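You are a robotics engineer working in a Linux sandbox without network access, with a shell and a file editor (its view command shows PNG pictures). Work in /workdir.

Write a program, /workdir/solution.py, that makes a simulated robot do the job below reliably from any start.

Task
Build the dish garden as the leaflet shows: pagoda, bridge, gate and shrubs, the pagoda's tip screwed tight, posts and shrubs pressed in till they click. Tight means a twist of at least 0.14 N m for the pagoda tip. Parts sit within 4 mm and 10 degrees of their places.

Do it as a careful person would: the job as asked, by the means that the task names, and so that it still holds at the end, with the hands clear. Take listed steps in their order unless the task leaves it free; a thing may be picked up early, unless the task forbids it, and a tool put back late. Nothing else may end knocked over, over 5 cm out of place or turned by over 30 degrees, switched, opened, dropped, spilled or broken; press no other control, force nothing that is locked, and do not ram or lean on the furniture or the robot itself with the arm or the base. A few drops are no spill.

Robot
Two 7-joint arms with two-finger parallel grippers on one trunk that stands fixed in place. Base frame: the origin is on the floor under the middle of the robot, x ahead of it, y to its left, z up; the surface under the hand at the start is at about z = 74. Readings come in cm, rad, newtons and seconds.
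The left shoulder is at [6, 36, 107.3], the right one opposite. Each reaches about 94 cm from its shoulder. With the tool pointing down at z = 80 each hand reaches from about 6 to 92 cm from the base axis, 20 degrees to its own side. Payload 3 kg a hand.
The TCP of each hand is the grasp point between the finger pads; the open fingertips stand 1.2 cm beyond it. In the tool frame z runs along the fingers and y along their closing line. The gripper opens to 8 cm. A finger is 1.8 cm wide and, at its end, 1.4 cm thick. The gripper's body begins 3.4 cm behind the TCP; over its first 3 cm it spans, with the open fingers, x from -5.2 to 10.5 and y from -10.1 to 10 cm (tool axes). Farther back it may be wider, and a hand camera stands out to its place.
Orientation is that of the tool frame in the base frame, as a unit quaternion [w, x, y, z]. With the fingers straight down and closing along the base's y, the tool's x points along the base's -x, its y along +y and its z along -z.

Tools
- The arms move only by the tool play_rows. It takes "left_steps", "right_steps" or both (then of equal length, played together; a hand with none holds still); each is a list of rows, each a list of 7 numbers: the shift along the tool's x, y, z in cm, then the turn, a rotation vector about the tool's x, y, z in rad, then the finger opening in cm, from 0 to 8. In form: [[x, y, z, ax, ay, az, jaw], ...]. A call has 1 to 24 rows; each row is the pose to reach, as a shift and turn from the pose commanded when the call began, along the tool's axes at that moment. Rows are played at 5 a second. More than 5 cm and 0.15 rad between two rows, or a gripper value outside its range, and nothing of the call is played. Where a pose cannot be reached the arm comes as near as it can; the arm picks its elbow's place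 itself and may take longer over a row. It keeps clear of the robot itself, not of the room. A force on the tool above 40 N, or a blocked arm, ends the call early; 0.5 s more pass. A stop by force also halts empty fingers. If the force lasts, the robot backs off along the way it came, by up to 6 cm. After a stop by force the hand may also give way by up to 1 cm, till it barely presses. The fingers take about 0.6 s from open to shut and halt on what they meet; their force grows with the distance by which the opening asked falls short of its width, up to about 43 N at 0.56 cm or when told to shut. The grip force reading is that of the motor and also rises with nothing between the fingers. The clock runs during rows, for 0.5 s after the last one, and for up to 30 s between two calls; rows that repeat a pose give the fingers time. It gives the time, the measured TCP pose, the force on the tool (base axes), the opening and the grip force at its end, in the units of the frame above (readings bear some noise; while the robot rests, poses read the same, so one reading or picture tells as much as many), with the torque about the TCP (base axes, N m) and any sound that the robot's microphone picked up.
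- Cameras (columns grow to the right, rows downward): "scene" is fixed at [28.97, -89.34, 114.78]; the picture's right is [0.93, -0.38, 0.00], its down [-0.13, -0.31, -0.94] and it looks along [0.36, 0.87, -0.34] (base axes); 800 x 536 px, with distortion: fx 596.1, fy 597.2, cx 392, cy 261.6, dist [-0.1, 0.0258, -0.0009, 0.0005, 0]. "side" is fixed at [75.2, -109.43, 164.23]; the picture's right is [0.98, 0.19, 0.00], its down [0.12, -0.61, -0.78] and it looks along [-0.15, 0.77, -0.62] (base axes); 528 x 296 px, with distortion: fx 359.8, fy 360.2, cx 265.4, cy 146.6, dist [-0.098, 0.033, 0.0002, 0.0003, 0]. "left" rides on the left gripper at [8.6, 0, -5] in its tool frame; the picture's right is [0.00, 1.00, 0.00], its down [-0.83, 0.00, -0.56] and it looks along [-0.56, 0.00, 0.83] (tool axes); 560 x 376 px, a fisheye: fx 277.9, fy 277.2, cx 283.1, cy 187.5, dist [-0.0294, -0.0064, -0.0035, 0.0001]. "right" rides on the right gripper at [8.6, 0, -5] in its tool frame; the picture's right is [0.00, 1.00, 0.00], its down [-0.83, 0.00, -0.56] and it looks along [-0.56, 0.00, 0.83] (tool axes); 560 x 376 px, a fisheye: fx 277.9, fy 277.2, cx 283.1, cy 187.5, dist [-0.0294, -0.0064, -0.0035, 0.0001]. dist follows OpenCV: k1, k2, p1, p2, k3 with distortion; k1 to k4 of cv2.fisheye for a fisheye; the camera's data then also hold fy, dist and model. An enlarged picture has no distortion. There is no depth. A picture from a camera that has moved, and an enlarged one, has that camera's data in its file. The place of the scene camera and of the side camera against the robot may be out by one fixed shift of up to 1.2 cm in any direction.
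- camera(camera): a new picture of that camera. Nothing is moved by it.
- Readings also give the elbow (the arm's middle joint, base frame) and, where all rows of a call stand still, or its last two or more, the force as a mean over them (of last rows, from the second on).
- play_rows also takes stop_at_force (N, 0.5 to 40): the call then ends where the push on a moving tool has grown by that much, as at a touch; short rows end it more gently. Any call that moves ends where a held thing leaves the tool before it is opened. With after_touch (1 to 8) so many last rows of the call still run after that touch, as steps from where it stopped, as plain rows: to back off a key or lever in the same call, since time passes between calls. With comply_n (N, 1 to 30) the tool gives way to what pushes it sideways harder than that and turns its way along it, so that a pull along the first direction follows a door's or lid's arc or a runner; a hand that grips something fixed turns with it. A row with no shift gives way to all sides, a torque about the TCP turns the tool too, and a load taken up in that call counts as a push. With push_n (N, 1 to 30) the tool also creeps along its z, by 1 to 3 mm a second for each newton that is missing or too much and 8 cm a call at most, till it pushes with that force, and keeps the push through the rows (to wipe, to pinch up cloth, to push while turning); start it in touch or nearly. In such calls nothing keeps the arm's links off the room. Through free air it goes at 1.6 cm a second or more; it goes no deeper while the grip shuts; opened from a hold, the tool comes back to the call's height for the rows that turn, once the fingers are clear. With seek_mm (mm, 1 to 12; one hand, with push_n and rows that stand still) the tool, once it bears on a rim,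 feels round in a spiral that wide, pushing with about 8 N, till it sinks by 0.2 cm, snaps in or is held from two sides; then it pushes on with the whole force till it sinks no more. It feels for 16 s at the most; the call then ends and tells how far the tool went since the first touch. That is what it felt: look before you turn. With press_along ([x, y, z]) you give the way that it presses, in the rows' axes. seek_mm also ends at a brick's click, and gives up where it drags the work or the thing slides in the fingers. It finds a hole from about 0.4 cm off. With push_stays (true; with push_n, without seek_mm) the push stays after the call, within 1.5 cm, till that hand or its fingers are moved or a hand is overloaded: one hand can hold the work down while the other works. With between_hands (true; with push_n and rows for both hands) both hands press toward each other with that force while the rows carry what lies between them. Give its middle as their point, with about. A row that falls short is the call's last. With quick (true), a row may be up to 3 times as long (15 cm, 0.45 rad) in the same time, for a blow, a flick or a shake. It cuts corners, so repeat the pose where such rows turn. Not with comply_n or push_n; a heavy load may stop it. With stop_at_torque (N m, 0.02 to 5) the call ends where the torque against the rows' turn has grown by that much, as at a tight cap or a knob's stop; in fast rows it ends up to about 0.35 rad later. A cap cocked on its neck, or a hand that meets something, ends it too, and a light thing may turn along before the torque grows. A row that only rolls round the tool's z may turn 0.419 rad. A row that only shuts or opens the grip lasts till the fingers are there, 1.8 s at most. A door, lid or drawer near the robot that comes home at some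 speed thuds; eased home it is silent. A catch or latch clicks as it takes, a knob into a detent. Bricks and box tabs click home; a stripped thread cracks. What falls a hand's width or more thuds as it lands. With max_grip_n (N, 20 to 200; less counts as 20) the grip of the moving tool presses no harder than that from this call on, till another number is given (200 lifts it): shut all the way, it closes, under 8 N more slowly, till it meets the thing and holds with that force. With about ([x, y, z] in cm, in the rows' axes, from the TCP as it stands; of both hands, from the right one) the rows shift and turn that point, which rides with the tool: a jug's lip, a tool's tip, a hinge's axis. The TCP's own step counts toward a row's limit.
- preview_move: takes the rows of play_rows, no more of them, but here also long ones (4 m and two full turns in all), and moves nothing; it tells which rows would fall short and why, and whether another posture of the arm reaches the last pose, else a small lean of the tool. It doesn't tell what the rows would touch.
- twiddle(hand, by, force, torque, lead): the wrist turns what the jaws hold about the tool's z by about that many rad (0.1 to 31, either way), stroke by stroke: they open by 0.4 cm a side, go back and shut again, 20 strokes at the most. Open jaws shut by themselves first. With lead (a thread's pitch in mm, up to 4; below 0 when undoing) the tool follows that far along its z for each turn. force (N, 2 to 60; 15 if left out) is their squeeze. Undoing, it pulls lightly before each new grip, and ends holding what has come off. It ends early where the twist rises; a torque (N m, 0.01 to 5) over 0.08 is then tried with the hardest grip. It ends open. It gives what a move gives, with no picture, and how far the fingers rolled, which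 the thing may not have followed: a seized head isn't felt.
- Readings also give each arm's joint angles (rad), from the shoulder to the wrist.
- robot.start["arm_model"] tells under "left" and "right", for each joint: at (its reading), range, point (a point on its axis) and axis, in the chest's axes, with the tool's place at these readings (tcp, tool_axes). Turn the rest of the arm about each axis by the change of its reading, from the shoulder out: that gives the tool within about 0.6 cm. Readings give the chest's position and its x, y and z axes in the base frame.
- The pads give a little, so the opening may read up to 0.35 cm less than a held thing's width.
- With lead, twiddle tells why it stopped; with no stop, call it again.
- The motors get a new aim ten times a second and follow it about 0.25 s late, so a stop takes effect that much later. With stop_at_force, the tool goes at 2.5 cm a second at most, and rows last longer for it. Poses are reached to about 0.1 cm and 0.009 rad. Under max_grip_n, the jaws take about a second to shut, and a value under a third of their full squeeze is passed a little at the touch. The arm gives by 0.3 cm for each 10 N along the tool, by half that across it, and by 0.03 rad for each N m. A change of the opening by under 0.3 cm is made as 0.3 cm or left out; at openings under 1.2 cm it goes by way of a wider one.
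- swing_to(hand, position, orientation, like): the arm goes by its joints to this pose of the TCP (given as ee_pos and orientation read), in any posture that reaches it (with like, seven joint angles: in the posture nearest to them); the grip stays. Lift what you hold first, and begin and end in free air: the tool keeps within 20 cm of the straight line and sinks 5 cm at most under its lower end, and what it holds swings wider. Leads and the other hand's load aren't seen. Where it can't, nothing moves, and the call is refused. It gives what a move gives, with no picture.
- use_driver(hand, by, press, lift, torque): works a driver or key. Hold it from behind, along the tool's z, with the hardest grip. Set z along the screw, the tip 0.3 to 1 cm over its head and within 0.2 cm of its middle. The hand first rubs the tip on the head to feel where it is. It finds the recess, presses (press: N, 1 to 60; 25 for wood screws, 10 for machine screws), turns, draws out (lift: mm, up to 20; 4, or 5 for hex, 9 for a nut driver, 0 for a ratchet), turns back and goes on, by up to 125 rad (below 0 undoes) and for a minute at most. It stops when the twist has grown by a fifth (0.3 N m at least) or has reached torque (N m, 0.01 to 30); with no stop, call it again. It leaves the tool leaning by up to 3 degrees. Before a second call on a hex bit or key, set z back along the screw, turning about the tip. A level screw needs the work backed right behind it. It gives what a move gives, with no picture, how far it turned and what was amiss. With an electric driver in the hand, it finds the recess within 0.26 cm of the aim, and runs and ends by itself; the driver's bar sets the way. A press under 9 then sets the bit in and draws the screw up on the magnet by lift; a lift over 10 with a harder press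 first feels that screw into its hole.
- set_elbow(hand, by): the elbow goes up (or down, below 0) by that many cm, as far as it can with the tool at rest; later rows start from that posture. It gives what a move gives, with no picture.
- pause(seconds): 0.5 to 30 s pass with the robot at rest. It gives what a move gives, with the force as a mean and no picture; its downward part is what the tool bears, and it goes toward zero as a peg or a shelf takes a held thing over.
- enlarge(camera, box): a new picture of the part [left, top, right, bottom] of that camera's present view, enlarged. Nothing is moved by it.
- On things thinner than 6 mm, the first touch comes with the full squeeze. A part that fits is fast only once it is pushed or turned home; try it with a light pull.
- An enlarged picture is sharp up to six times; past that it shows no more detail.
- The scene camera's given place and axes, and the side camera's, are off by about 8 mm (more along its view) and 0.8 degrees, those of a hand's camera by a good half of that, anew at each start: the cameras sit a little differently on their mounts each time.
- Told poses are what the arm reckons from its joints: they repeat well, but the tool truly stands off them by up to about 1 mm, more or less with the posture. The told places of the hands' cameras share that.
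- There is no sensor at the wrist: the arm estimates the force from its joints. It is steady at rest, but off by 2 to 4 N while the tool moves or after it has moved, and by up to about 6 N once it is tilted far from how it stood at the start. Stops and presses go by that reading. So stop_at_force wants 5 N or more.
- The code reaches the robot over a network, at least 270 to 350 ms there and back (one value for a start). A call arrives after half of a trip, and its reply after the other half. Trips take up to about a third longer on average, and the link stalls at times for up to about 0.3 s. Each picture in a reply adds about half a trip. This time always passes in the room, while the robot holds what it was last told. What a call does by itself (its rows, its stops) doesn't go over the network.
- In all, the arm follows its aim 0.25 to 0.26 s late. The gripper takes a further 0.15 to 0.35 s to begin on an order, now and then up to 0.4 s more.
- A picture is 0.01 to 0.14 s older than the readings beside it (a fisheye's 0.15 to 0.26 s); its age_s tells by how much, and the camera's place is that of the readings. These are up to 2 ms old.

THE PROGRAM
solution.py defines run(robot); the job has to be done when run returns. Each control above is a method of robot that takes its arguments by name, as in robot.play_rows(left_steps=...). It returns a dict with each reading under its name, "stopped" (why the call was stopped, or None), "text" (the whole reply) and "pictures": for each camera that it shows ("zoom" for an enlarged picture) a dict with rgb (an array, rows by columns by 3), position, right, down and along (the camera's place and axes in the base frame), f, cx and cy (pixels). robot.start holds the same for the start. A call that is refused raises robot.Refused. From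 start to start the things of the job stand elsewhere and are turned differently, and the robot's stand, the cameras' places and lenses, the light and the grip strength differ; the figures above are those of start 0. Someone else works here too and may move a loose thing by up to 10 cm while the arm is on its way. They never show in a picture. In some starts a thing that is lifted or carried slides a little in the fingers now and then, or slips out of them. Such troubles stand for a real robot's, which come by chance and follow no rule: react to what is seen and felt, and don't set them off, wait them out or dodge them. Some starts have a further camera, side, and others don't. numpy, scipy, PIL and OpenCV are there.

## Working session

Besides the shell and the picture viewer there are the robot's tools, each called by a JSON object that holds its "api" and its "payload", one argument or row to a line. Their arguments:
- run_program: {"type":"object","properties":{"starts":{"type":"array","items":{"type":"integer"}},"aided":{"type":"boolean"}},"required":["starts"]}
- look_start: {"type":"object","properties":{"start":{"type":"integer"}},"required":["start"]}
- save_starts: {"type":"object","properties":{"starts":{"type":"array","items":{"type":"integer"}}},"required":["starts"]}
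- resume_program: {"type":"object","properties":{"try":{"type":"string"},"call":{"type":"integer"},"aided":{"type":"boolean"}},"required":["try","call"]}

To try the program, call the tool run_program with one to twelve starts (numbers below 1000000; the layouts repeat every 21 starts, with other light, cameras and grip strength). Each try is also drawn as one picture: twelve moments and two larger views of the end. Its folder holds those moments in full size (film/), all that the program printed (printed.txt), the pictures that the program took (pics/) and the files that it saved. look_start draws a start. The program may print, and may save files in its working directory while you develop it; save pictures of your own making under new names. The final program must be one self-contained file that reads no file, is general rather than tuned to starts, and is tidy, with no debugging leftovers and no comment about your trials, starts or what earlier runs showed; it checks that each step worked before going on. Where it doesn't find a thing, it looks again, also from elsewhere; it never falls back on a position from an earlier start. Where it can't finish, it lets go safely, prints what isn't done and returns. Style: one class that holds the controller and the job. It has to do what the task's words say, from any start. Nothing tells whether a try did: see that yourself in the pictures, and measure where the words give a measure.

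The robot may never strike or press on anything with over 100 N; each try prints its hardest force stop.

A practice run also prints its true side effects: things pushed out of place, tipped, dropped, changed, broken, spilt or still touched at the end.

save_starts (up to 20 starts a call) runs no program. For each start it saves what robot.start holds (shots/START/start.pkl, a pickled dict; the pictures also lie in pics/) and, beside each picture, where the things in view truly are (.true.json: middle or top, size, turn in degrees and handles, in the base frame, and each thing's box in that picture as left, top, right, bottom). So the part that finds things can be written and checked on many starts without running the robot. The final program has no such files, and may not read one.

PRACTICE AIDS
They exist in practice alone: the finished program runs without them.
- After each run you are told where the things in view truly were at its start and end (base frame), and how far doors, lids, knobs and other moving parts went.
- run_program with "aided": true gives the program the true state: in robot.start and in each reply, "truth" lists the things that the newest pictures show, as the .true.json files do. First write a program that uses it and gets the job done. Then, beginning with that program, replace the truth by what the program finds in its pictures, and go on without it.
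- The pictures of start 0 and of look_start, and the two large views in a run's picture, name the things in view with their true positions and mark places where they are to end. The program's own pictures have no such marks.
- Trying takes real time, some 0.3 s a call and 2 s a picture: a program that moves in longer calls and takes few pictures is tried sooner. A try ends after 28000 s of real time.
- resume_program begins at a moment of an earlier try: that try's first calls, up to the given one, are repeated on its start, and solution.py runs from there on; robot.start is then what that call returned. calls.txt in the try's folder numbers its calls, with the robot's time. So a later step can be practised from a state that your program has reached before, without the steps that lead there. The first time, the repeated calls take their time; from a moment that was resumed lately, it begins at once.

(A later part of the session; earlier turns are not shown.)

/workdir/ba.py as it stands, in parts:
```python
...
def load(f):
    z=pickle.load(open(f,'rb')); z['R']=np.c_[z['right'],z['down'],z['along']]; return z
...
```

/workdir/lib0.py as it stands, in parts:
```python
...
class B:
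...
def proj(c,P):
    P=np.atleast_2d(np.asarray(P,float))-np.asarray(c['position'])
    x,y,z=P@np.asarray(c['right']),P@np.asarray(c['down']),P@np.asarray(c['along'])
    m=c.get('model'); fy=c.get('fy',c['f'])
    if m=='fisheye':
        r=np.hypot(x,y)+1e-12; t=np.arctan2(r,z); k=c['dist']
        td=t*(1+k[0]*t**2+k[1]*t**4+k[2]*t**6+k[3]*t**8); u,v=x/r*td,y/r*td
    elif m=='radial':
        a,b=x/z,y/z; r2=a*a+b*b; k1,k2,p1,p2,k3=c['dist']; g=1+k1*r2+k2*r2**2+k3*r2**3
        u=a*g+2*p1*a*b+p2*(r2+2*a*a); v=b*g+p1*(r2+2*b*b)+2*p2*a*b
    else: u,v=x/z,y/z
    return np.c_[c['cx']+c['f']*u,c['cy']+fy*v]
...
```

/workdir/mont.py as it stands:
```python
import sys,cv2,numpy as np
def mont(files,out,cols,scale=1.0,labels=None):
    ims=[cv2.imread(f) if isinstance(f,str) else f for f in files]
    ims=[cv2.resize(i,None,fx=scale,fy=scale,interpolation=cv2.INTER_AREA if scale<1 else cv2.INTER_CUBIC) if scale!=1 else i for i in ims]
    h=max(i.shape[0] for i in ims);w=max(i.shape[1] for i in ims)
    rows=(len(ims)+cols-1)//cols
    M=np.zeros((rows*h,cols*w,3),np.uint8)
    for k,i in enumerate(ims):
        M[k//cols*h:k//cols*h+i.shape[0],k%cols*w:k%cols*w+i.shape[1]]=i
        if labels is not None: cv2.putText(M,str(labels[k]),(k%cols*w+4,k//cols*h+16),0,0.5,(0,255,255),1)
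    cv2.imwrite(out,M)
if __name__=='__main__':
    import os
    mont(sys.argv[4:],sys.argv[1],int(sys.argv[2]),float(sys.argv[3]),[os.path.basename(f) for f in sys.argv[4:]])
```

View /workdir/v/a.png

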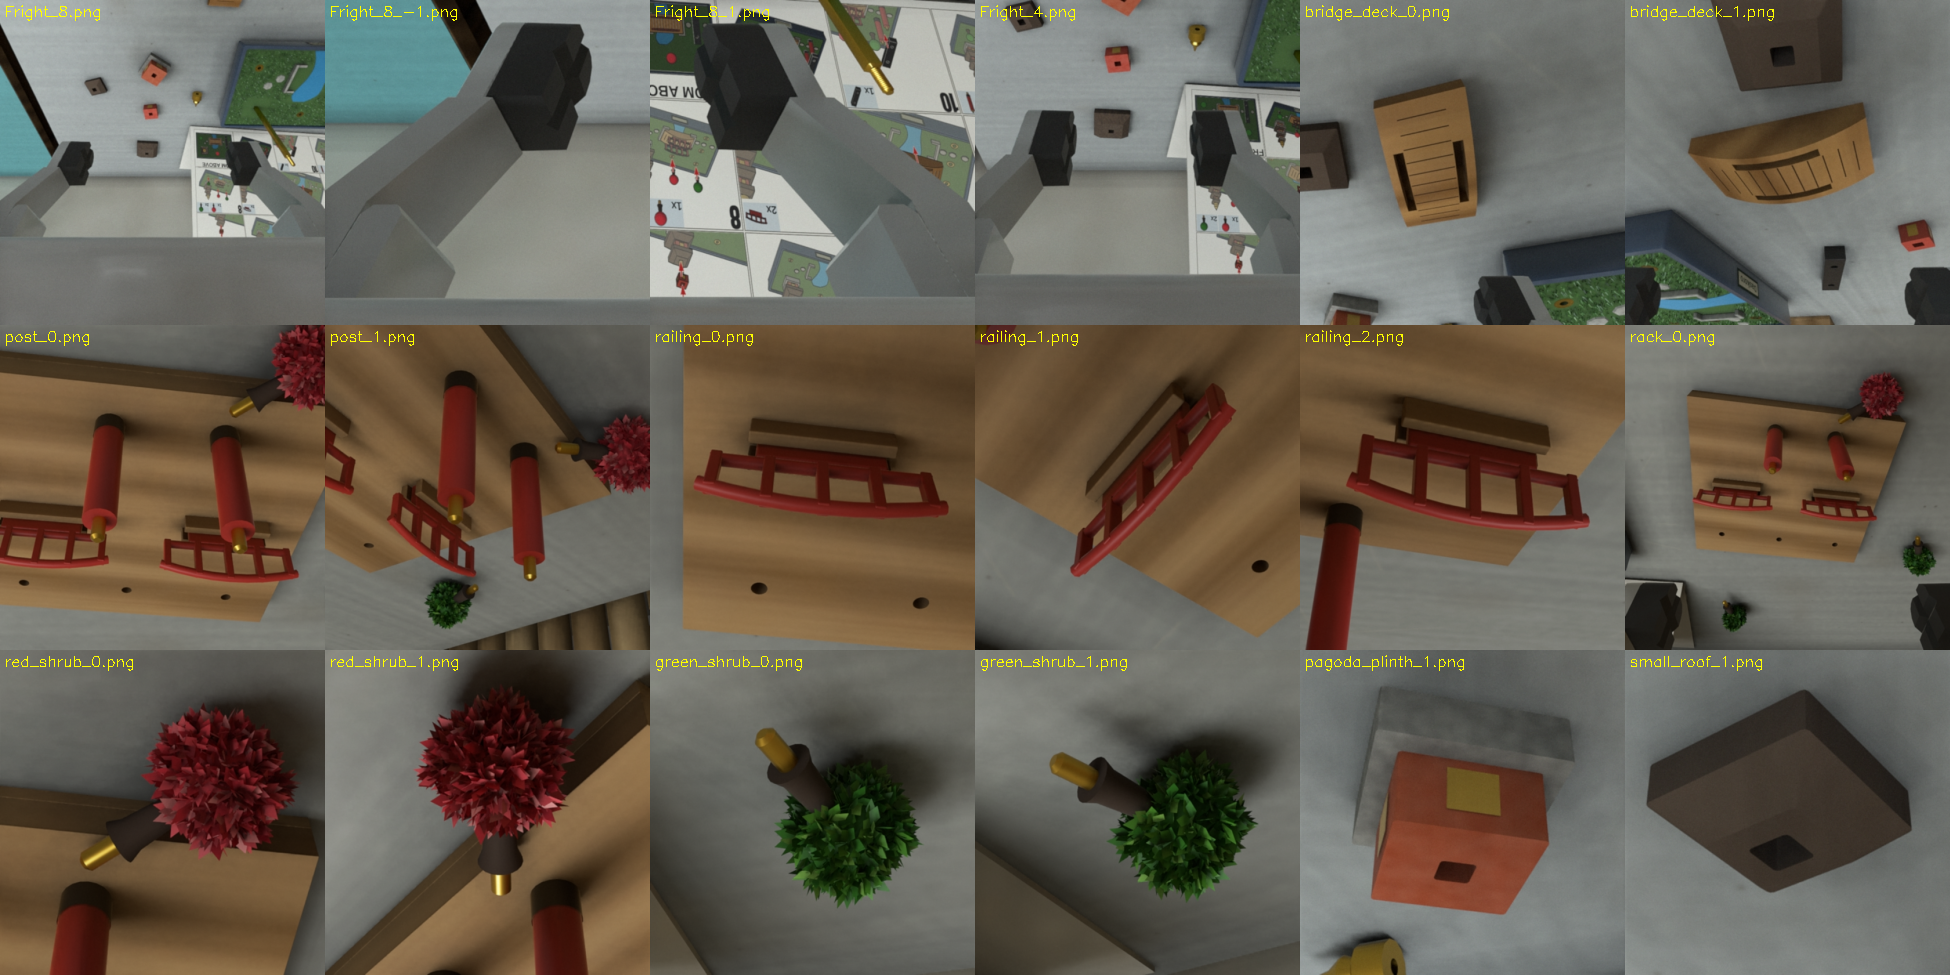

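```bash
cd /workdir
cat > p1_geometry.py <<'E'
"""Build the dish garden: pagoda, bridge, shrubs and gate, in the leaflet's order.

Lengths are in cm. A pose is a 4 x 4 matrix. Things are found by their colour and then measured by
fitting their known edges to the pictures of the hand cameras, which are calibrated on the dish.
"""
import itertools
from types import SimpleNamespace

import cv2
import numpy as np
from scipy import ndimage
from scipy.spatial.transform import Rotation

X, Y, Z = np.eye(3)
HANDS = ("left", "right")


# ------------------------------------------------------------------------------------ poses

def pose(position=(0, 0, 0), rotvec=(0, 0, 0)):
    T = np.eye(4)
    T[:3, :3] = cv2.Rodrigues(np.asarray(rotvec, float))[0]
    T[:3, 3] = position
    return T


def shift(x=0.0, y=0.0, z=0.0):
    return pose((x, y, z))


def turn(axis, degrees):
    return pose(rotvec=np.asarray(axis, float) * np.radians(degrees))


def flat(x, y, z, yaw):
    return pose((x, y, z), Z * np.radians(yaw))


def moved(T, by):
    """The pose T shifted along the axes of its parent frame."""
    return pose(by) @ T


def inv(T):
    out = np.eye(4)
    out[:3, :3] = T[:3, :3].T
    out[:3, 3] = -T[:3, :3].T @ T[:3, 3]
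    return out


def carry(T, points):
    return np.asarray(points, float) @ T[:3, :3].T + T[:3, 3]


def rotvec_of(T):
    return Rotation.from_matrix(T[:3, :3]).as_rotvec()


def yaw_of(T):
    return np.degrees(np.arctan2(T[1, 0], T[0, 0]))


def unit(v):
    v = np.asarray(v, float)
    return v / (np.linalg.norm(v, axis=-1, keepdims=True) + 1e-12)


def angle(a, b):
    return np.degrees(np.arccos(np.clip(unit(a) @ unit(b), -1, 1)))


def swing(a, b):
    """The smallest rotation that takes direction a to direction b."""
    return turn(unit(np.cross(a, b)), angle(a, b))


def gap(A, B):
    return np.linalg.norm(A[:3, 3] - B[:3, 3])


def twist(A, B):
    return np.degrees(np.linalg.norm(rotvec_of(inv(A) @ B)))


def blend(A, B, share):
    return pose((B[:3, 3] - A[:3, 3]) * share) @ A @ pose(rotvec=rotvec_of(inv(A) @ B) * share)


E
cat > p2_shapes.py <<'E'
# ----------------------------------------------------------------------------------- shapes
# A shape is a list of edges (two ends, the normals of the two faces beside it, and whether it
# shows only as an outline) with a list of convex solids (face planes) that hide what is behind.

def oblong(width, depth, z, x=0.0, y=0.0):
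    return np.array([[x + i * width / 2, y + j * depth / 2, z] for i, j in ((1, -1), (1, 1), (-1, 1), (-1, -1))])


def circle(radius, z, x=0.0, y=0.0, sides=36):
    a = (np.arange(sides) + 0.5) * 2 * np.pi / sides
    return np.c_[x + radius * np.cos(a), y + radius * np.sin(a), np.full(sides, z)]


def loft(rings, creases=None, round_=False):
    """A solid through a stack of convex rings; only the rings in creases are sharp edges."""
    rings = [np.asarray(r, float) for r in rings]
    nexts = [np.roll(r, -1, 0) for r in rings]
    up = unit(np.cross(rings[0][1] - rings[0][0], rings[0][2] - rings[0][1]))
    ends = np.tile(up, (len(rings[0]), 1))
    faces = [-ends] + [unit(np.cross(n - r, s - r)) for r, n, s in zip(rings, nexts, rings[1:])] + [ends]
    edges, solids = [], []
    for k, (ring, after) in enumerate(zip(rings, nexts)):
        soft = creases is not None and k not in creases
        edges += [(*edge, soft) for edge in zip(ring, after, faces[k], faces[k + 1])]
    for low, high, sides in zip(rings, rings[1:], faces[1:]):
        edges += [(*edge, round_) for edge in zip(low, high, sides, np.roll(sides, 1, 0))]
        solids.append(np.r_[np.c_[sides, (sides * low).sum(1)], [[*-up, -up @ low[0]], [*up, up @ high[0]]]])
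    return edges, solids


def block(width, depth, low, high, x=0.0, y=0.0):
    return loft([oblong(width, depth, low, x, y), oblong(width, depth, high, x, y)])


def lathe(profile, creases=None, x=0.0, y=0.0):
    return loft([circle(r, z, x, y) for r, z in profile], creases, round_=True)


def drawn(points, normal=Z, closed=True):
    """Lines on a face: the rim of a hole or the border of a painted patch."""
    points = np.asarray(points, float)
    pairs = list(zip(points, np.roll(points, -1, 0)))
    return [(a, b, normal, normal, False) for a, b in (pairs if closed else pairs[:-1])], []


def placed(T, shape):
    R = T[:3, :3]
    edges = [(carry(T, a), carry(T, b), R @ m, R @ n, soft) for a, b, m, n, soft in shape[0]]
    return edges, [place_solid(T, planes) for planes in shape[1]]


def place_solid(T, planes):
    normals = planes[:, :3] @ T[:3, :3].T
    return np.c_[normals, planes[:, 3] + normals @ T[:3, 3]]


def model(shapes, step=0.15, rough=()):
    """Points along the edges of some shapes; the outline of the rough ones counts for less."""
    rows, solids = [], []
    for index, (edges, hulls) in enumerate(list(shapes) + list(rough)):
        solids += hulls
        for a, b, m, n, soft in edges:
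            count = max(1, int(np.linalg.norm(b - a) / step))
            slack = 0.25 if index >= len(shapes) else 0.0
            rows += [np.r_[a + (b - a) * (i + 0.5) / count, unit(b - a), m, n, soft, slack] for i in range(count)]
    rows = np.array(rows)
    return SimpleNamespace(points=rows[:, :3], along=rows[:, 3:6], face_a=rows[:, 6:9], face_b=rows[:, 9:12],
                           soft=rows[:, 12] > 0, slack=rows[:, 13], solids=solids,
                           middle=(rows[:, :3].min(0) + rows[:, :3].max(0)) / 2)


def storey_shapes(width, low, high, window):
    wide, sill, top = window
    side = width / 2 + 0.02
    pane = drawn([[side, -wide / 2, sill], [side, wide / 2, sill], [side, wide / 2, top], [side, -wide / 2, top]], X)
    return [block(width, width, low, high), drawn(oblong(0.9, 0.9, high)), drawn(oblong(0.9, 0.9, low), -Z),
            *(placed(turn(Z, 90 * k), pane) for k in range(4))]


def roof_shapes(width, eave, ridge, height):
    rings = [oblong(width, width, 0), oblong(width, width, eave), oblong(ridge, ridge, height)]
    return [loft(rings, creases=(0, 1)), drawn(oblong(0.9, 0.9, height)), drawn(oblong(0.9, 0.9, 0), -Z)]


E
cat > p3_vision.py <<'E'
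# ----------------------------------------------------------------------------------- vision

def project(view, points):
    x, y, z = ((np.atleast_2d(points) - view.T[:3, 3]) @ view.T[:3, :3]).T
    if view.lens == "fisheye":
        r = np.hypot(x, y) + 1e-9
        t = np.minimum(np.arctan2(r, z), 1.4)
        scale = t * np.polyval([*view.dist[::-1], 1], t * t) / r
    else:
        scale = 1 / np.maximum(z, 1e-3)
        if view.lens == "radial":
            scale = scale * np.polyval([view.dist[1], view.dist[0], 1], np.minimum((x * x + y * y) * scale ** 2, 1.5))
    return np.c_[view.cx + view.fx * x * scale, view.cy + view.fy * y * scale]


def sample(image, uv):
    """The picture's values at any array of pixel positions."""
    rows = uv.reshape(-1, 2).astype(np.float32)
    rows = np.r_[rows, np.zeros((-len(rows) % 256, 2), np.float32)].reshape(-1, 256, 2)
    values = cv2.remap(image, rows, None, cv2.INTER_LINEAR, borderMode=cv2.BORDER_REPLICATE)
    return values.reshape(-1, *image.shape[2:])[:uv.size // 2].reshape(*uv.shape[:-1], *image.shape[2:])


def hidden(eye, points, solids, depth=0.03):
    """Which points lie behind one of the convex solids as seen from the eye."""
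    out = np.zeros(len(points), bool)
    rays = points - eye
    for planes in solids:
        room = planes[:, 3] - depth - planes[:, :3] @ eye
        rate = rays @ planes[:, :3].T
        cross = room / np.where(np.abs(rate) < 1e-9, 1e-9, rate)
        enter = np.where(rate < 0, cross, 0).max(1)
        out |= np.maximum(enter, 0) < np.where(rate >= 0, cross, 1).min(1).clip(max=1)
    return out


def in_sight(view, points, margin=4):
    uv = project(view, points)
    ahead = unit(points - view.T[:3, 3]) @ view.T[:3, 2] > 0.45
    inside = ((uv >= margin) & (uv < np.array(view.rgb.shape[1::-1]) - margin)).all(1)
    return ahead & inside & ~hidden(view.T[:3, 3], points, view.screens, -0.1)


def outline(view, shape, T):
    """The edges of a model that the view should show: points, pixels and normals in the picture."""
    eye = carry(inv(T), view.T[:3, 3])
    sight = unit(eye - shape.points)
    a, b = (shape.face_a * sight).sum(1), (shape.face_b * sight).sum(1)
    rim = (a > 0) != (b > 0)
    index = np.flatnonzero(np.where(shape.soft, rim, np.maximum(a, b) > 0.08))
    index = index[np.abs((shape.along[index] * sight[index]).sum(1)) < 0.97]
    index = index[~hidden(eye, shape.points[index], shape.solids)]
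    index = index[in_sight(view, carry(T, shape.points[index]))]
    points = carry(T, shape.points[index])
    uv = project(view, points)
    along = unit(project(view, points + 0.01 * shape.along[index] @ T[:3, :3].T) - uv)
    return SimpleNamespace(index=index, points=points, uv=uv, normal=along[:, ::-1] * [1, -1], rim=rim[index])


def find_edges(view, shape, T, reach):
    """For each expected edge point, how far off the nearest strong edge lies (reach is in cm)."""
    seen = outline(view, shape, T)
    seen.slope = np.stack([((project(view, seen.points + 0.01 * e) - seen.uv) * seen.normal).sum(1) * 100
                           for e in np.eye(3)], 1)
    seen.miss = seen.weight = seen.strength = np.zeros(len(seen.index))
    if len(seen.index) == 0:
        return seen
    scale = np.linalg.norm(seen.slope, axis=1)
    slack = shape.slack[seen.index] * scale
    window = np.maximum(np.maximum(reach * scale, slack * 1.5), 1.5)
    half = min(2.0 * window.max(), 70)
    offsets = np.linspace(-half, half, 2 * int(half) + 1 if half > 12 else 49)
    line = seen.uv[:, None] + offsets[:, None] * seen.normal[:, None]
    tangent = (seen.normal[:, ::-1] * [1, -1])[:, None]
    profile = sum(sample(view.smooth, line + k * tangent) for k in (-1.5, 0, 1.5)) / 3
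    step = offsets[1] - offsets[0]
    level = ndimage.uniform_filter1d(profile.mean(2), 2 * int(8 / step) + 1, axis=1)
    change = np.linalg.norm(np.gradient(profile, step, axis=1), axis=2)
    strength = change / np.sqrt(level + 10) * view.gain
    left, mid, right = change[:, :-2], change[:, 1:-1], change[:, 2:]
    merit = np.sqrt(strength[:, 1:-1]) * np.exp(-0.5 * (offsets[1:-1] / window[:, None]) ** 2)
    best = np.where((mid >= left) & (mid >= right), merit, 0).argmax(1)
    rows = np.arange(len(best))
    l, m, r = left[rows, best], mid[rows, best], right[rows, best]
    seen.miss = offsets[best + 1] + step * np.clip(0.5 * (l - r) / np.minimum(l - 2 * m + r, -1e-6), -1, 1)
    seen.strength = strength[rows, best + 1]
    seen.close = np.abs(seen.miss) < np.maximum(1.3, 0.05 * scale) + slack
    sure = seen.strength ** 2 / (seen.strength ** 2 + 1)
    seen.weight = sure / (1 + (seen.miss / (0.5 * window)) ** 2) ** 2 / (1 + (0.03 * scale) ** 2 + slack ** 2)
    return seen


def narrowing(reach):
    return [r for r in (1.2, 0.8, 0.8, 0.5, 0.5, 0.3, 0.3, 0.2, 0.2, 0.12, 0.12, 0.07, 0.07, 0.04, 0.04) if r <= reach]


def fit(views, shape, T, spread, reach=0.3, axes=np.eye(3)):
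    """Move a model onto the edges in the views.

    spread tells how far it may shift (cm) and turn (degrees) along the three given axes.
    Returns the pose and the share of its edges that were found.
    """
    prior = 1 / (np.array(spread, float) * np.repeat([1, np.pi / 180], 3) + 1e-6) ** 2
    total, share = np.zeros(6), 0.0
    for window in narrowing(reach):
        middle = carry(T, shape.middle)
        H, b, found, expected = np.diag(prior), -prior * total, 0.0, 0
        for view in views:
            seen = find_edges(view, shape, T, window)
            if len(seen.index):
                J = np.c_[seen.slope @ axes, np.cross(seen.points - middle, seen.slope) @ axes]
                H = H + J.T @ (J * seen.weight[:, None])
                b = b + J.T @ (seen.weight * seen.miss)
                found += (seen.close * np.clip(seen.strength, 0, 1)).sum()
                expected += len(seen.index)
        step = np.linalg.solve(H, b)
        total += step
        T = pose(middle + axes @ step[:3], axes @ step[3:]) @ pose(-middle) @ T
        share = found / max(expected, 25)
    return T, share


def edge_maps(view, blur):
    """Edge strength for eight directions, widened so that a coarse search finds it."""
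    image = cv2.GaussianBlur(view.smooth, (0, 0), max(0.4 * blur, 0.5))
    gx, gy = (cv2.Sobel(image, cv2.CV_32F, *d) / 8 for d in ((1, 0), (0, 1)))
    norm = view.gain * max(0.5 * blur, 1) / np.sqrt(cv2.blur(image.mean(2), (9, 9)) + 10)
    maps = np.array([np.linalg.norm(gx * np.cos(a) + gy * np.sin(a), axis=2) * norm
                     for a in np.arange(8, dtype=np.float32) * np.float32(np.pi / 8)])
    maps = np.maximum(maps - 0.8 * np.roll(maps, 4, 0), 0)
    return np.array([cv2.GaussianBlur(m / (m + 1.5), (0, 0), max(0.5 * blur, 0.5)) for m in maps])


def search(view, shape, guesses, radius, keep=3):
    """Slide each guessed pose over the picture, level and within radius, and keep the best few."""
    middle = carry(guesses[0], shape.middle)
    scale = view.fx / np.linalg.norm(middle - view.T[:3, 3])
    pitch = max(radius / 8, 1.5 / scale)
    maps = edge_maps(view, pitch * scale)
    grid = np.array([(x, y, 0) for x, y in itertools.product(np.arange(-radius, radius + 1e-6, pitch), repeat=2)])
    slides = project(view, middle + grid) - project(view, middle)
    results = []
    for T in guesses:
        seen = outline(view, shape, T)
        if len(seen.index) < 12:
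            continue
        pick = slice(None, None, 1 + len(seen.index) // 160)
        bins = np.round(np.arctan2(seen.normal[pick, 1], seen.normal[pick, 0]) * 8 / np.pi).astype(int) % 8
        uv = np.round(seen.uv[pick] + slides[:, None]).astype(int)
        weights = np.where(seen.rim[pick], 1.0, 0.6)
        values = maps[bins, uv[..., 1].clip(0, maps.shape[1] - 1), uv[..., 0].clip(0, maps.shape[2] - 1)]
        scores = values @ weights / weights.sum()
        results.append((scores.max(), moved(T, grid[scores.argmax()])))
    return [T for _, T in sorted(results, key=lambda r: -r[0])[:keep]]


def make_view(picture, correction=np.eye(4), screens=()):
    T = np.eye(4)
    T[:3] = np.array([picture[k] for k in ("right", "down", "along", "position")], float).T
    T[:3, :3] = Rotation.from_matrix(T[:3, :3]).as_matrix()
    rgb = np.asarray(picture["rgb"])
    return SimpleNamespace(T=T @ correction, told=T, rgb=rgb, screens=list(screens), gain=2.5,
                           smooth=cv2.GaussianBlur(rgb.astype(np.float32), (0, 0), 0.9),
                           fx=picture["f"], fy=picture.get("fy", picture["f"]),
                           cx=picture["cx"] - 0.3, cy=picture["cy"] - 0.3,
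                           lens=picture.get("model", "pinhole"), dist=picture.get("dist"))


E
cat > dev.py <<'E'
import pickle,glob,sys,os
for _f in sorted(glob.glob('/workdir/p[0-9]_*.py')): exec(compile(open(_f).read(),_f,'exec'))
from mont import mont
np.set_printoptions(suppress=True,linewidth=160,precision=3)
def lv(f,corr=np.eye(4)):
    z=pickle.load(open(f,'rb')); v=make_view(z,corr); v.z=z
    if 'pose' in z:
        v.tool=np.eye(4); v.tool[:3,3]=z['pose'][0]; v.tool[:3,:3]=z['pose'][1]
    return v
def overlay(view,items,s=1.0,gain=1.0):
    im=np.clip(view.rgb[:,:,::-1]*gain,0,255).astype(np.uint8)
    im=cv2.resize(im,None,fx=s,fy=s,interpolation=cv2.INTER_CUBIC)
    for m,T in items:
        e=find_edges(view,m,T,0.04)
        for i,p in enumerate(e.uv):
            q=(p+0.5)*s-0.5
            cv2.circle(im,(int(q[0]*16),int(q[1]*16)),14,(0,255,0) if e.close[i] and e.strength[i]>0.5 else (255,0,255),-1,cv2.LINE_AA,4)
    return im
def ortho(view,T,xr,yr,s):
    xs=np.arange(xr[0],xr[1],1/s);ys=np.arange(yr[1],yr[0],-1/s);A,B=np.meshgrid(xs,ys)
    uv=project(view,carry(T,np.c_[A.ravel(),B.ravel(),0*A.ravel()])).reshape(*A.shape,2).astype(np.float32)
    return cv2.remap(np.ascontiguousarray(view.rgb[:,:,::-1]),uv,None,cv2.INTER_CUBIC)
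def grid(im,xr,yr,s,st=1,gain=1):
    im=np.clip(im*float(gain),0,255).astype(np.uint8)
    for x in np.arange(np.ceil(xr[0]/st)*st,xr[1],st):
        u=int(round((x-xr[0])*s)); cv2.putText(im,'%g'%x,(u-6,im.shape[0]-4),0,0.4,(0,255,255),1)
        for y in np.arange(np.ceil(yr[0]/st)*st,yr[1],st):
            v=int(round((yr[1]-y)*s)); cv2.drawMarker(im,(u,v),(255,255,0),0,5,1)
            cv2.putText(im,'%g'%y,(0,v+4),0,0.4,(0,255,255),1)
    return im
def shapefit(groups,build,par,free,step=0.15,reach=0.2,spread=(2,2,.3,1,1,20),vs=(0.04,0.05),eye=None,quiet=False):
    """groups: list of [views,T]; joint fit of shape params, poses, per view offsets, optional hand-eye (view.hand index)"""
    par=dict(par); nf=len(free); views=[v for g in groups for v in g[0]]; ne=0 if eye is None else 6*len(eye)
    n=nf+6*len(groups)+6*len(views)+ne
    rad=np.repeat([1,np.pi/180],3)
    prior=np.r_[np.full(nf,1/0.3**2),np.tile(1/(np.array(spread)*rad+1e-6)**2,len(groups)),np.tile(1/(np.repeat(vs,3)*rad)**2,len(views)),np.tile(1/(np.repeat([.4,.4],3)*rad)**2,ne//6)]
    tot=np.zeros(n)
    def pts(par,ref):
        out=[]
        for (e,_),(e0,_) in zip(build(**par),build(**ref)):
            for (a,b,*_),(a0,b0,*_) in zip(e,e0):
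                c=max(1,int(np.linalg.norm(b0-a0)/step)); out+=[a+(b-a)*(i+.5)/c for i in range(c)]
        return np.array(out)
    for w in narrowing(reach)+[0.04]*2:
        m=model(build(**par),step); D=[(pts({**par,k:par[k]+1e-3},par)-m.points)/1e-3 for k in free]
        H=np.diag(prior);b=-prior*tot;tot[:nf]=0;b[:nf]=0;vi=0;fo=ex=0;mm=[]
        for gi,g in enumerate(groups):
            for v in g[0]:
                T=g[1];s=find_edges(v,m,T,w);J=np.zeros((len(s.index),n))
                if len(s.index):
                    for k in range(nf): J[:,k]=(s.slope*(D[k][s.index]@T[:3,:3].T)).sum(1)
                    o=nf+6*gi;J[:,o:o+6]=np.c_[s.slope,np.cross(s.points-T[:3,3],s.slope)]
                    Jc=-np.c_[s.slope@v.T[:3,:3],np.cross(s.points-v.T[:3,3],s.slope)@v.T[:3,:3]]
                    o=nf+6*len(groups)+6*vi;J[:,o:o+6]=Jc
                    if ne: o=n-ne+6*v.hand;J[:,o:o+6]=Jc
                    H+=J.T@(J*s.weight[:,None]);b+=J.T@(s.weight*s.miss);fo+=(s.close*s.strength.clip(0,1)).sum();ex+=len(s.index);mm+=list(abs(s.miss))
                vi+=1
        d=np.linalg.solve(H,b);tot+=d
        for k in range(nf): par[free[k]]+=d[k]
        for gi,g in enumerate(groups):
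            e=d[nf+6*gi:nf+6*gi+6];g[1]=pose(g[1][:3,3]+e[:3],e[3:])@pose(-g[1][:3,3])@g[1]
        for vi,v in enumerate(views):
            e=d[nf+6*len(groups)+6*vi:][:6]+(d[n-ne+6*v.hand:][:6] if ne else 0);v.T=v.T@pose(e[:3],e[3:])
    if not quiet:
        print({k:round(float(par[k]),3) for k in free},'share %.2f med %.2f'%(fo/ex,np.median(mm)))
        for g in groups: print('  pose',g[1][:3,3],np.degrees(rotvec_of(g[1])))
        print('  view rms',np.sqrt((tot[nf+6*len(groups):n-ne].reshape(-1,6)**2).mean(0))/rad)
        if ne: print('  eye',tot[n-ne:].reshape(-1,6)/rad)
    return par,m,(tot[n-ne:].reshape(-1,6) if ne else None)
E
cat > m1.py <<'E'
from dev import *
def dish(g=3.3,rim=3.6,iw=28.8,idp=18.8,r1=.75,r2=.85,h1=.3,h2=.4,ax=-1,ay=-3.5,aw=10.4,ad=5.3,at=.5,ah=.5,al=1.6,rx=8.5,ry=4,rw=.8,rh=15.4,s1x=-10,s1y=6,s2x=-2,s2y=5.8,s3x=10.8,s3y=-5.6,px=-10,py=-3.5,pd=3.1,sr=.25):
    S=[drawn(oblong(30,20,rim)),drawn(oblong(iw,idp,rim))]
    for x,y in((s1x,s1y),(s2x,s2y),(s3x,s3y)): S+=[drawn(circle(r1,g,x,y,20)),drawn(circle(h1,g,x,y,12))]
    for y in(py-pd,py+pd): S+=[drawn(circle(r2,g,px,y,20)),drawn(circle(h2,g,px,y,12))]
    for i in(-1,1):
        S.append(block(at,ad+2*at,g,g+ah,ax+i*(aw+at)/2,ay))
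        for j in(-1,1): S.append(block(al,at,g,g+ah,ax+i*(aw-al)/2,ay+j*(ad+at)/2))
    S+=[block(rw,rw,g,rh,rx,ry),lathe([(sr,rh+.2),(sr,16.8),(sr-.08,16.9)],(2,),rx,ry)]
    return S
import inspect
P={k:v.default for k,v in inspect.signature(dish).parameters.items()}
c=pose((.099,.055,-.643),np.radians([.052,.129,-.121]))
VR=[lv(f,c) for f in sorted(glob.glob('runs/006_start0/D*.pkl'))]
for v in VR: v.hand=0
G=[[VR,flat(68.55,-2.35,74,-91)]]
par,m,eye=shapefit(G,dish,P,[k for k in P if k!='g'],0.3,0.2,eye=[0])
c=c@pose(eye[0,:3],eye[0,3:]);print(c[:3,3],np.degrees(rotvec_of(c)))
VL=[lv(f) for f in sorted(glob.glob('runs/007_start0/DL*.pkl'))]
for v in VL: v.hand=0
G2=[[VL,G[0][1]]]
_,_,e2=shapefit(G2,dish,par,[],0.3,0.8,eye=[0])
pickle.dump({'right':c,'left':pose(e2[0,:3],e2[0,3:])},open('eye0.pkl','wb'))
mont([overlay(v,[(m,G[0][1])],1.4) for v in (VR[10],VR[25])],'v/a.png',2)
E
time python3 m1.py
```

```text
{'rim': 3.513, 'iw': 28.778, 'idp': 18.745, 'r1': 0.752, 'r2': 0.853, 'h1': 0.316, 'h2': 0.426, 'ax': -0.993, 'ay': -3.529, 'aw': 10.325, 'ad': 5.288, 'at': 0.456, 'ah': 0.606, 'al': 1.499, 'rx': 8.561, 'ry': 4.03, 'rw': 0.749, 'rh': 15.358, 's1x': -10.048, 's1y': 6.023, 's2x': -2.001, 's2y': 5.822, 's3x': 10.857, 's3y': -5.55, 'px': -10.044, 'py': -3.542, 'pd': 3.117, 'sr': 0.296} share 0.99 med 0.16
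  pose [68.548 -2.365 74.025] [ -0.201   0.092 -91.11 ]
  view rms [0.021 0.014 0.04  0.015 0.016 0.02 ]
  eye [[ 0.019 -0.005 -0.254 -0.014 -0.049  0.042]]
[ 0.117  0.051 -0.897] [ 0.038  0.08  -0.079]
{} share 0.91 med 0.24
  pose [68.507 -2.377 73.876] [  0.868  -0.26  -91.384]
  view rms [0.011 0.032 0.04  0.068 0.016 0.026]
  eye [[-0.722  0.303 -0.367  0.429  0.45   0.591]]
real	0m6.737s
user	0m10.697s
sys	0m0.277s
```

View /workdir/v/a.png

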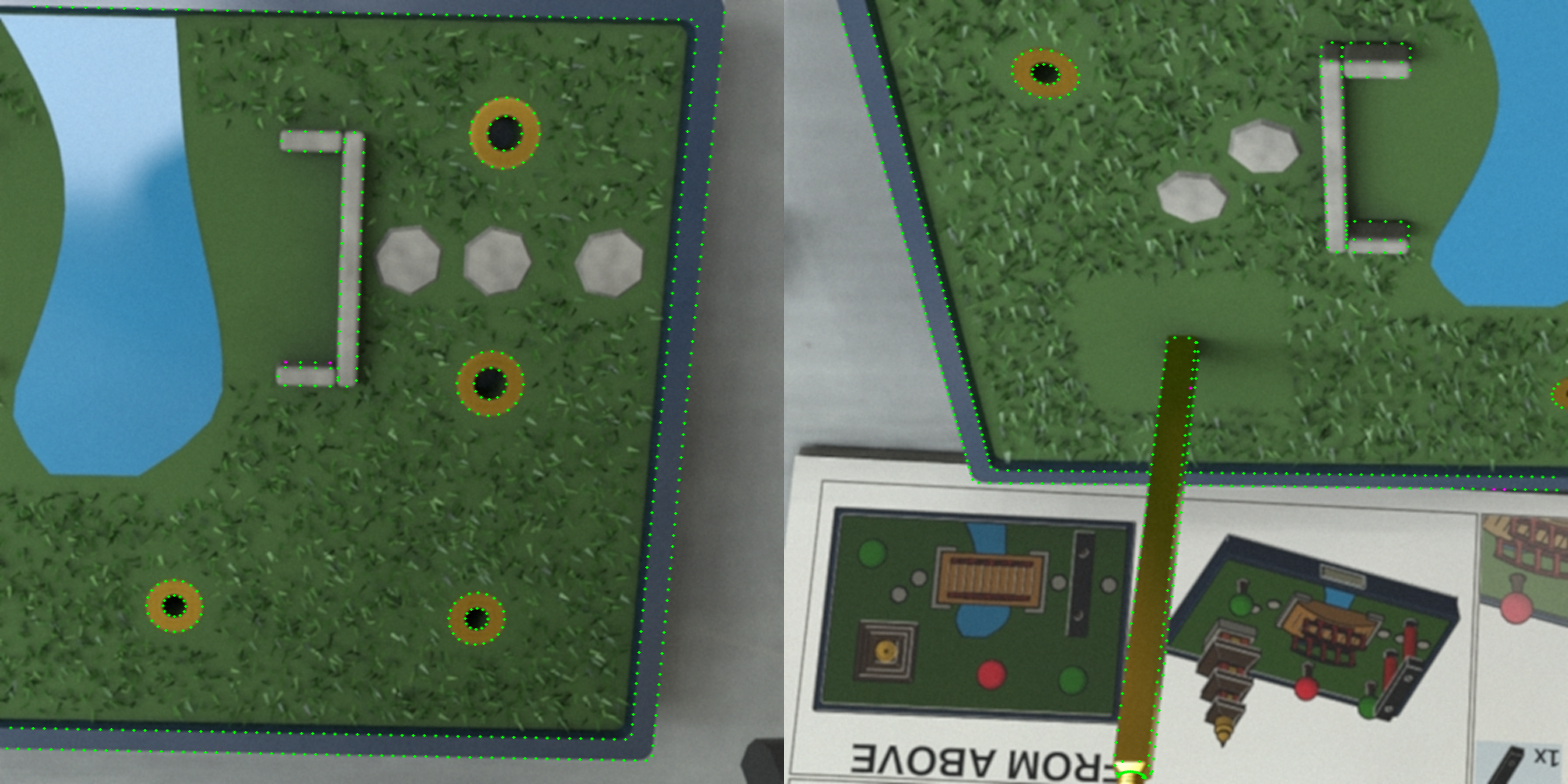

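```bash
cd /workdir; cat > m1.py <<'E'
from dev import *
import inspect
def defaults(f): return {k:v.default for k,v in inspect.signature(f).parameters.items()}
def dish(g=3.3,rim=3.5,ow=29.85,od=19.9,iw=28.65,idp=18.65,r1=.75,r2=.85,h1=.31,h2=.42,ax=-1,ay=-3.5,aw=10.3,ad=5.3,at=.45,ah=.6,al=1.5,rx=8.5,ry=4,rw=.75,rh=15.35,s1x=-10,s1y=6,s2x=-2,s2y=5.8,s3x=10.8,s3y=-5.5,px=-10,py=-3.5,pd=3.1,sr=.29,top=16.9):
    S=[drawn(oblong(ow,od,rim)),drawn(oblong(iw,idp,rim))]
    for x,y in((s1x,s1y),(s2x,s2y),(s3x,s3y)): S+=[drawn(circle(r1,g,x,y,20)),drawn(circle(h1,g,x,y,12))]
    for y in(py-pd,py+pd): S+=[drawn(circle(r2,g,px,y,20)),drawn(circle(h2,g,px,y,12))]
    for i in(-1,1):
        S.append(block(at,ad+2*at,g,g+ah,ax+i*(aw+at)/2,ay))
        for j in(-1,1): S.append(block(al,at,g,g+ah,ax+i*(aw-al)/2,ay+j*(ad+at)/2))
    S+=[block(rw,rw,g,rh,rx,ry),lathe([(sr,rh+.2),(sr,top-.1),(sr-.1,top)],(2,),rx,ry)]
    return S
def pad(w=1.76,t=0.95,z0=-0.85,z1=0.95,jaw=8,ch=0.15):
    S=[]
    for s in(-1,1):
        ring=np.array([[w/2,0,z0],[w/2,0,z1-ch],[w/2-ch,0,z1],[-w/2+ch,0,z1],[-w/2,0,z1-ch],[-w/2,0,z0]])[::-1]
        ys=sorted([s*jaw/2,s*(jaw/2+t)])
        S.append(loft([ring+[0,y,0] for y in ys]))
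    return S
if __name__=='__main__':
    P=defaults(dish)
    c=pose((.099,.055,-.7),np.radians([.052,.129,-.121]))
    VR=[lv(f,c) for f in sorted(glob.glob('runs/006_start0/D*.pkl'))]
    for v in VR: v.hand=0
    G=[[VR,flat(68.55,-2.35,74,-91)]]
    par,m,eye=shapefit(G,dish,P,[k for k in P if k not in('g','s1x','s1y','s3x','px','py','pd')],0.3,0.3,eye=[0],spread=(2,2,.2,.2,.2,20))
    c=c@pose(eye[0,:3],eye[0,3:]);print(c[:3,3],np.degrees(rotvec_of(c)))
    l=np.eye(4);T=G[0][1]
    for k in range(2):
        VL=[lv(f,l) for f in sorted(glob.glob('runs/007_start0/DL*.pkl'))]
        for v in VL: v.hand=0
        G2=[[VL,T]]
        _,_,e2=shapefit(G2,dish,par,[],0.3,1.2,eye=[0],spread=(2,2,.1,.1,.1,20)); l=l@pose(e2[0,:3],e2[0,3:]);T=G2[0][1]
    print(l[:3,3],np.degrees(rotvec_of(l)))
    pickle.dump({'right':c,'left':l},open('eye0.pkl','wb'))
    ims=[]
    for h,e in(('right',c),('left',l)):
        for n in('8_-1','4'):
            v=lv(f'runs/007_start0/F{h}_{n}.pkl',e);print(v.z['jaw'],(inv(v.tool)@v.T)[:3,3])
            ims.append(overlay(v,[(model(pad(jaw=v.z['jaw']),0.07),v.tool)],0.9,2))
    mont(ims,'v/a.png',4)
E
time python3 m1.py
```

```text
{'rim': 3.561, 'ow': 29.815, 'od': 19.811, 'iw': 28.591, 'idp': 18.598, 'r1': 0.749, 'r2': 0.849, 'h1': 0.313, 'h2': 0.426, 'ax': -0.989, 'ay': -3.5, 'aw': 10.267, 'ad': 5.25, 'at': 0.452, 'ah': 0.649, 'al': 1.481, 'rx': 8.501, 'ry': 3.998, 'rw': 0.741, 'rh': 15.341, 's2x': -1.998, 's2y': 5.8, 's3y': -5.503, 'sr': 0.293, 'top': 16.928} share 0.99 med 0.14
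  pose [68.527 -2.369 74.   ] [ -0.099   0.    -91.07 ]
  view rms [0.009 0.007 0.018 0.01  0.009 0.009]
  eye [[-0.    -0.009  0.017 -0.006 -0.007  0.011]]
[ 0.099  0.046 -0.683] [ 0.046  0.122 -0.11 ]
{} share 0.98 med 0.15
  pose [68.479 -2.4   73.983] [ -0.148   0.065 -91.204]
  view rms [0.006 0.011 0.012 0.012 0.01  0.006]
  eye [[-0.365  0.107 -0.304 -0.134 -0.116  0.024]]
{} share 0.98 med 0.14
  pose [68.472 -2.399 73.984] [ -0.166   0.086 -91.158]
  view rms [0.006 0.01  0.013 0.011 0.007 0.009]
  eye [[-0.019  0.007 -0.003  0.011  0.024 -0.044]]
[-0.383  0.114 -0.308] [-0.123 -0.092 -0.02 ]
8.0 [ 8.965  0.087 -5.701]
4.0 [ 8.965  0.087 -5.701]
8.0 [ 8.73  -0.466 -5.282]
4.0 [ 8.73  -0.466 -5.282]
real	0m9.402s
user	0m14.700s
sys	0m0.169s
```

View /workdir/v/a.png

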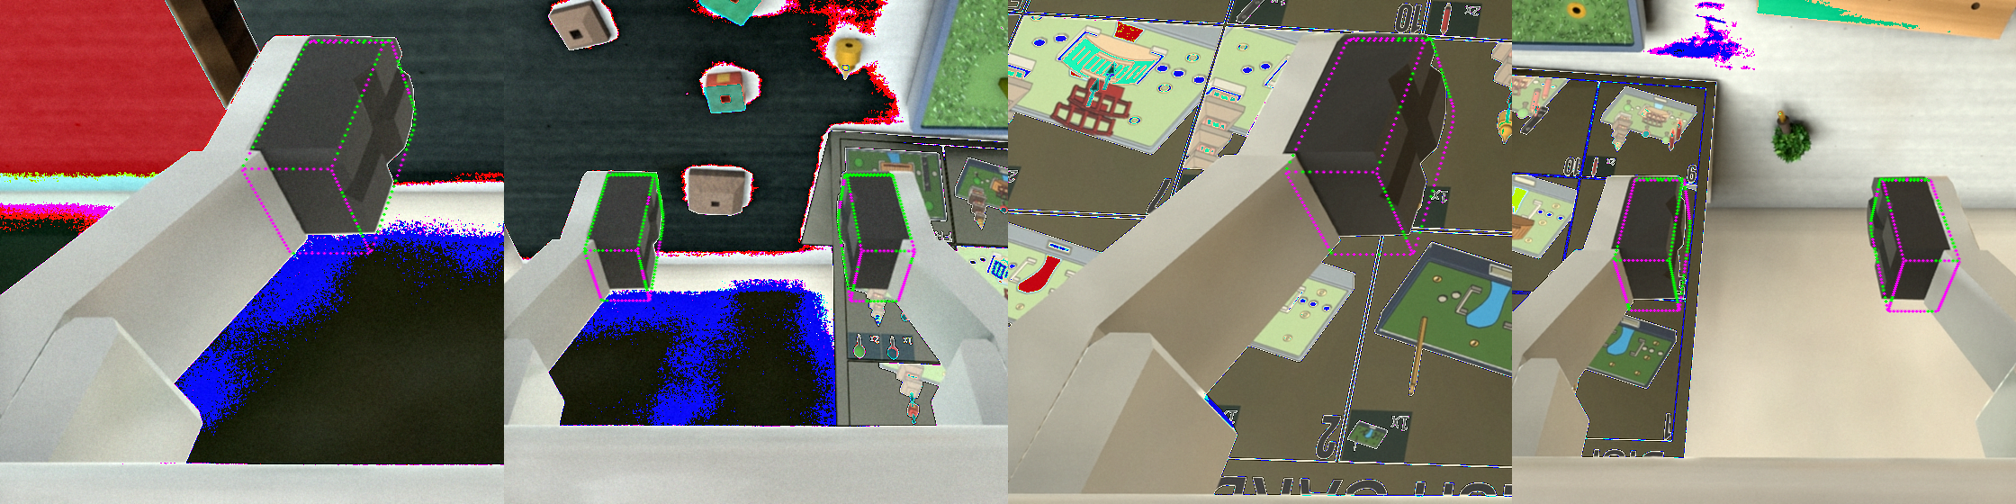

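```bash
cd /workdir; sed -i 's/im=np.clip(view.rgb\[:,:,::-1\]\*gain/im=np.clip(view.rgb[:,:,::-1]*float(gain)/' dev.py
cat > m2.py <<'E'
from m1 import *
E=pickle.load(open('eye0.pkl','rb'));R='runs/007_start0/'
def V(n,h='right'): return [lv(f,E[h]) for f in sorted(glob.glob(R+n+'_?.pkl'))]
def plinth(w=4.8,h=1.2,u=3.6,H=3.4,ww=1.4,s=1.5,t=2.9,hole=.9):
    S=storey_shapes(u,h,H,(ww,s,t)); S[1]=drawn(oblong(hole,hole,H)); return [block(w,w,0,h)]+S
def storey(u=3.0,H=1.8,ww=1.2,s=.25,t=1.4,hole=.9):
    S=storey_shapes(u,0,H,(ww,s,t)); S[1]=drawn(oblong(hole,hole,H)); return S
def roof(w=3.6,e=.9,r=2,H=1.7,hole=.9):
    return [loft([oblong(w,w,0),oblong(w,w,e),oblong(r,r,H)]),drawn(oblong(hole,hole,H))]
if __name__=='__main__':
    for h in E:
        G=[[[lv(f,E[h]) for f in glob.glob(R+f'F{h}_8*.pkl')],None]];G[0][1]=G[0][0][0].tool
        for v in G[0][0]: v.gain=5
        shapefit(G,pad,{**defaults(pad),'z0':-.68,'t':.85},['w','t','z0','z1','jaw'],0.07,0.12,spread=(.1,.1,0,.1,.1,.1),vs=(.001,.001))
    ims=[]
    for n,f,p,T in [('pagoda_plinth',plinth,{},flat(64.4,-32.6,74,146)),('large_storey',storey,{},flat(75.7,-33.7,74,-83)),('small_storey',storey,dict(u=2.2,H=1.6,ww=.9,s=.25,t=1.25),flat(40.7,-6.8,74,-167)),
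        ('small_roof',roof,{},flat(69,-45.3,74,-165)),('medium_roof',roof,dict(w=4.7,H=1.9,r=2.6),flat(45,-28.3,74,-12)),('large_roof',roof,dict(w=5.8,H=2.1,r=3.3),flat(90.1,-35.1,74,176))]:
        vs=V(n) if n!='large_roof' else [lv('runs/004_start0/S_large_roof.pkl')]
        P={**defaults(f),**p};G=[[vs,T]];print(n)
        if n=='large_roof':
            m=model(f(**P));T=search(vs[0],m,[T],2.5)[0];G[0][1]=fit(vs,m,T,(2,2,1,.5,.5,3))[0];vs[0].gain=5
        par,m,_=shapefit(G,f,P,[k for k in P if not(n=='large_roof' and k in 'wH')],0.15,0.2,spread=(2,2,.1 if n!='large_roof' else 1,.1,.1,20))
        ims+=[overlay(v,[(m,G[0][1])],0.7 if n!='large_roof' else 0.5,1.5) for v in vs[:2]]
    mont(ims,'v/a.png',4)
E
time python3 m2.py
```

```text
{'w': 1.741, 't': 0.847, 'z0': -0.611, 'z1': 1.037, 'jaw': 8.015} share 0.89 med 0.35
  pose [ 56.047 -31.309 101.34 ] [ -0.201 179.99   -0.05 ]
  view rms [0. 0. 0. 0. 0. 0.]
{'w': 1.793, 't': 0.902, 'z0': -0.616, 'z1': 1.017, 'jaw': 8.021} share 0.86 med 0.74
  pose [ 63.219  22.347 103.84 ] [   0.168 -179.872   -0.022]
  view rms [0. 0. 0. 0. 0. 0.]
pagoda_plinth
{'w': 4.812, 'h': 1.404, 'u': 3.611, 'H': 3.404, 'ww': 1.264, 's': 1.433, 't': 2.891, 'hole': 0.881} share 0.96 med 0.24
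  pose [ 64.425 -32.611  74.053] [  0.043   0.061 146.036]
  view rms [0.002 0.007 0.01  0.007 0.003 0.006]
large_storey
{'u': 3.11, 'H': 1.801, 'ww': 1.09, 's': 0.252, 't': 1.338, 'hole': 0.886} share 1.00 med 0.26
  pose [ 75.715 -33.655  74.054] [ -0.034  -0.01  -82.933]
  view rms [0.014 0.011 0.01  0.007 0.006 0.001]
small_storey
{'u': 2.314, 'H': 1.6, 'ww': 0.807, 's': 0.029, 't': 1.186, 'hole': 0.888} share 0.99 med 0.26
  pose [40.752 -6.765 74.035] [  -0.037   -0.009 -167.182]
  view rms [0.011 0.019 0.007 0.008 0.006 0.003]
small_roof
{'w': 3.606, 'e': 0.896, 'r': 2.003, 'H': 1.704, 'hole': 0.886} share 0.89 med 0.24
  pose [ 68.944 -45.328  74.076] [   0.004   -0.004 -164.749]
  view rms [0.016 0.01  0.009 0.004 0.008 0.003]
medium_roof
{'w': 4.701, 'e': 0.893, 'r': 2.801, 'H': 1.903, 'hole': 0.881} share 0.95 med 0.18
  pose [ 44.983 -28.352  74.067] [ -0.037  -0.011 -11.904]
  view rms [0.009 0.008 0.013 0.008 0.005 0.003]
large_roof
{'e': 0.898, 'r': 3.586, 'hole': 0.886} share 0.98 med 0.23
  pose [ 89.453 -36.454  74.058] [ -0.217   0.148 175.626]
  view rms [0.    0.001 0.001 0.014 0.001 0.003]
real	0m3.113s
user	0m2.984s
sys	0m0.206s
```

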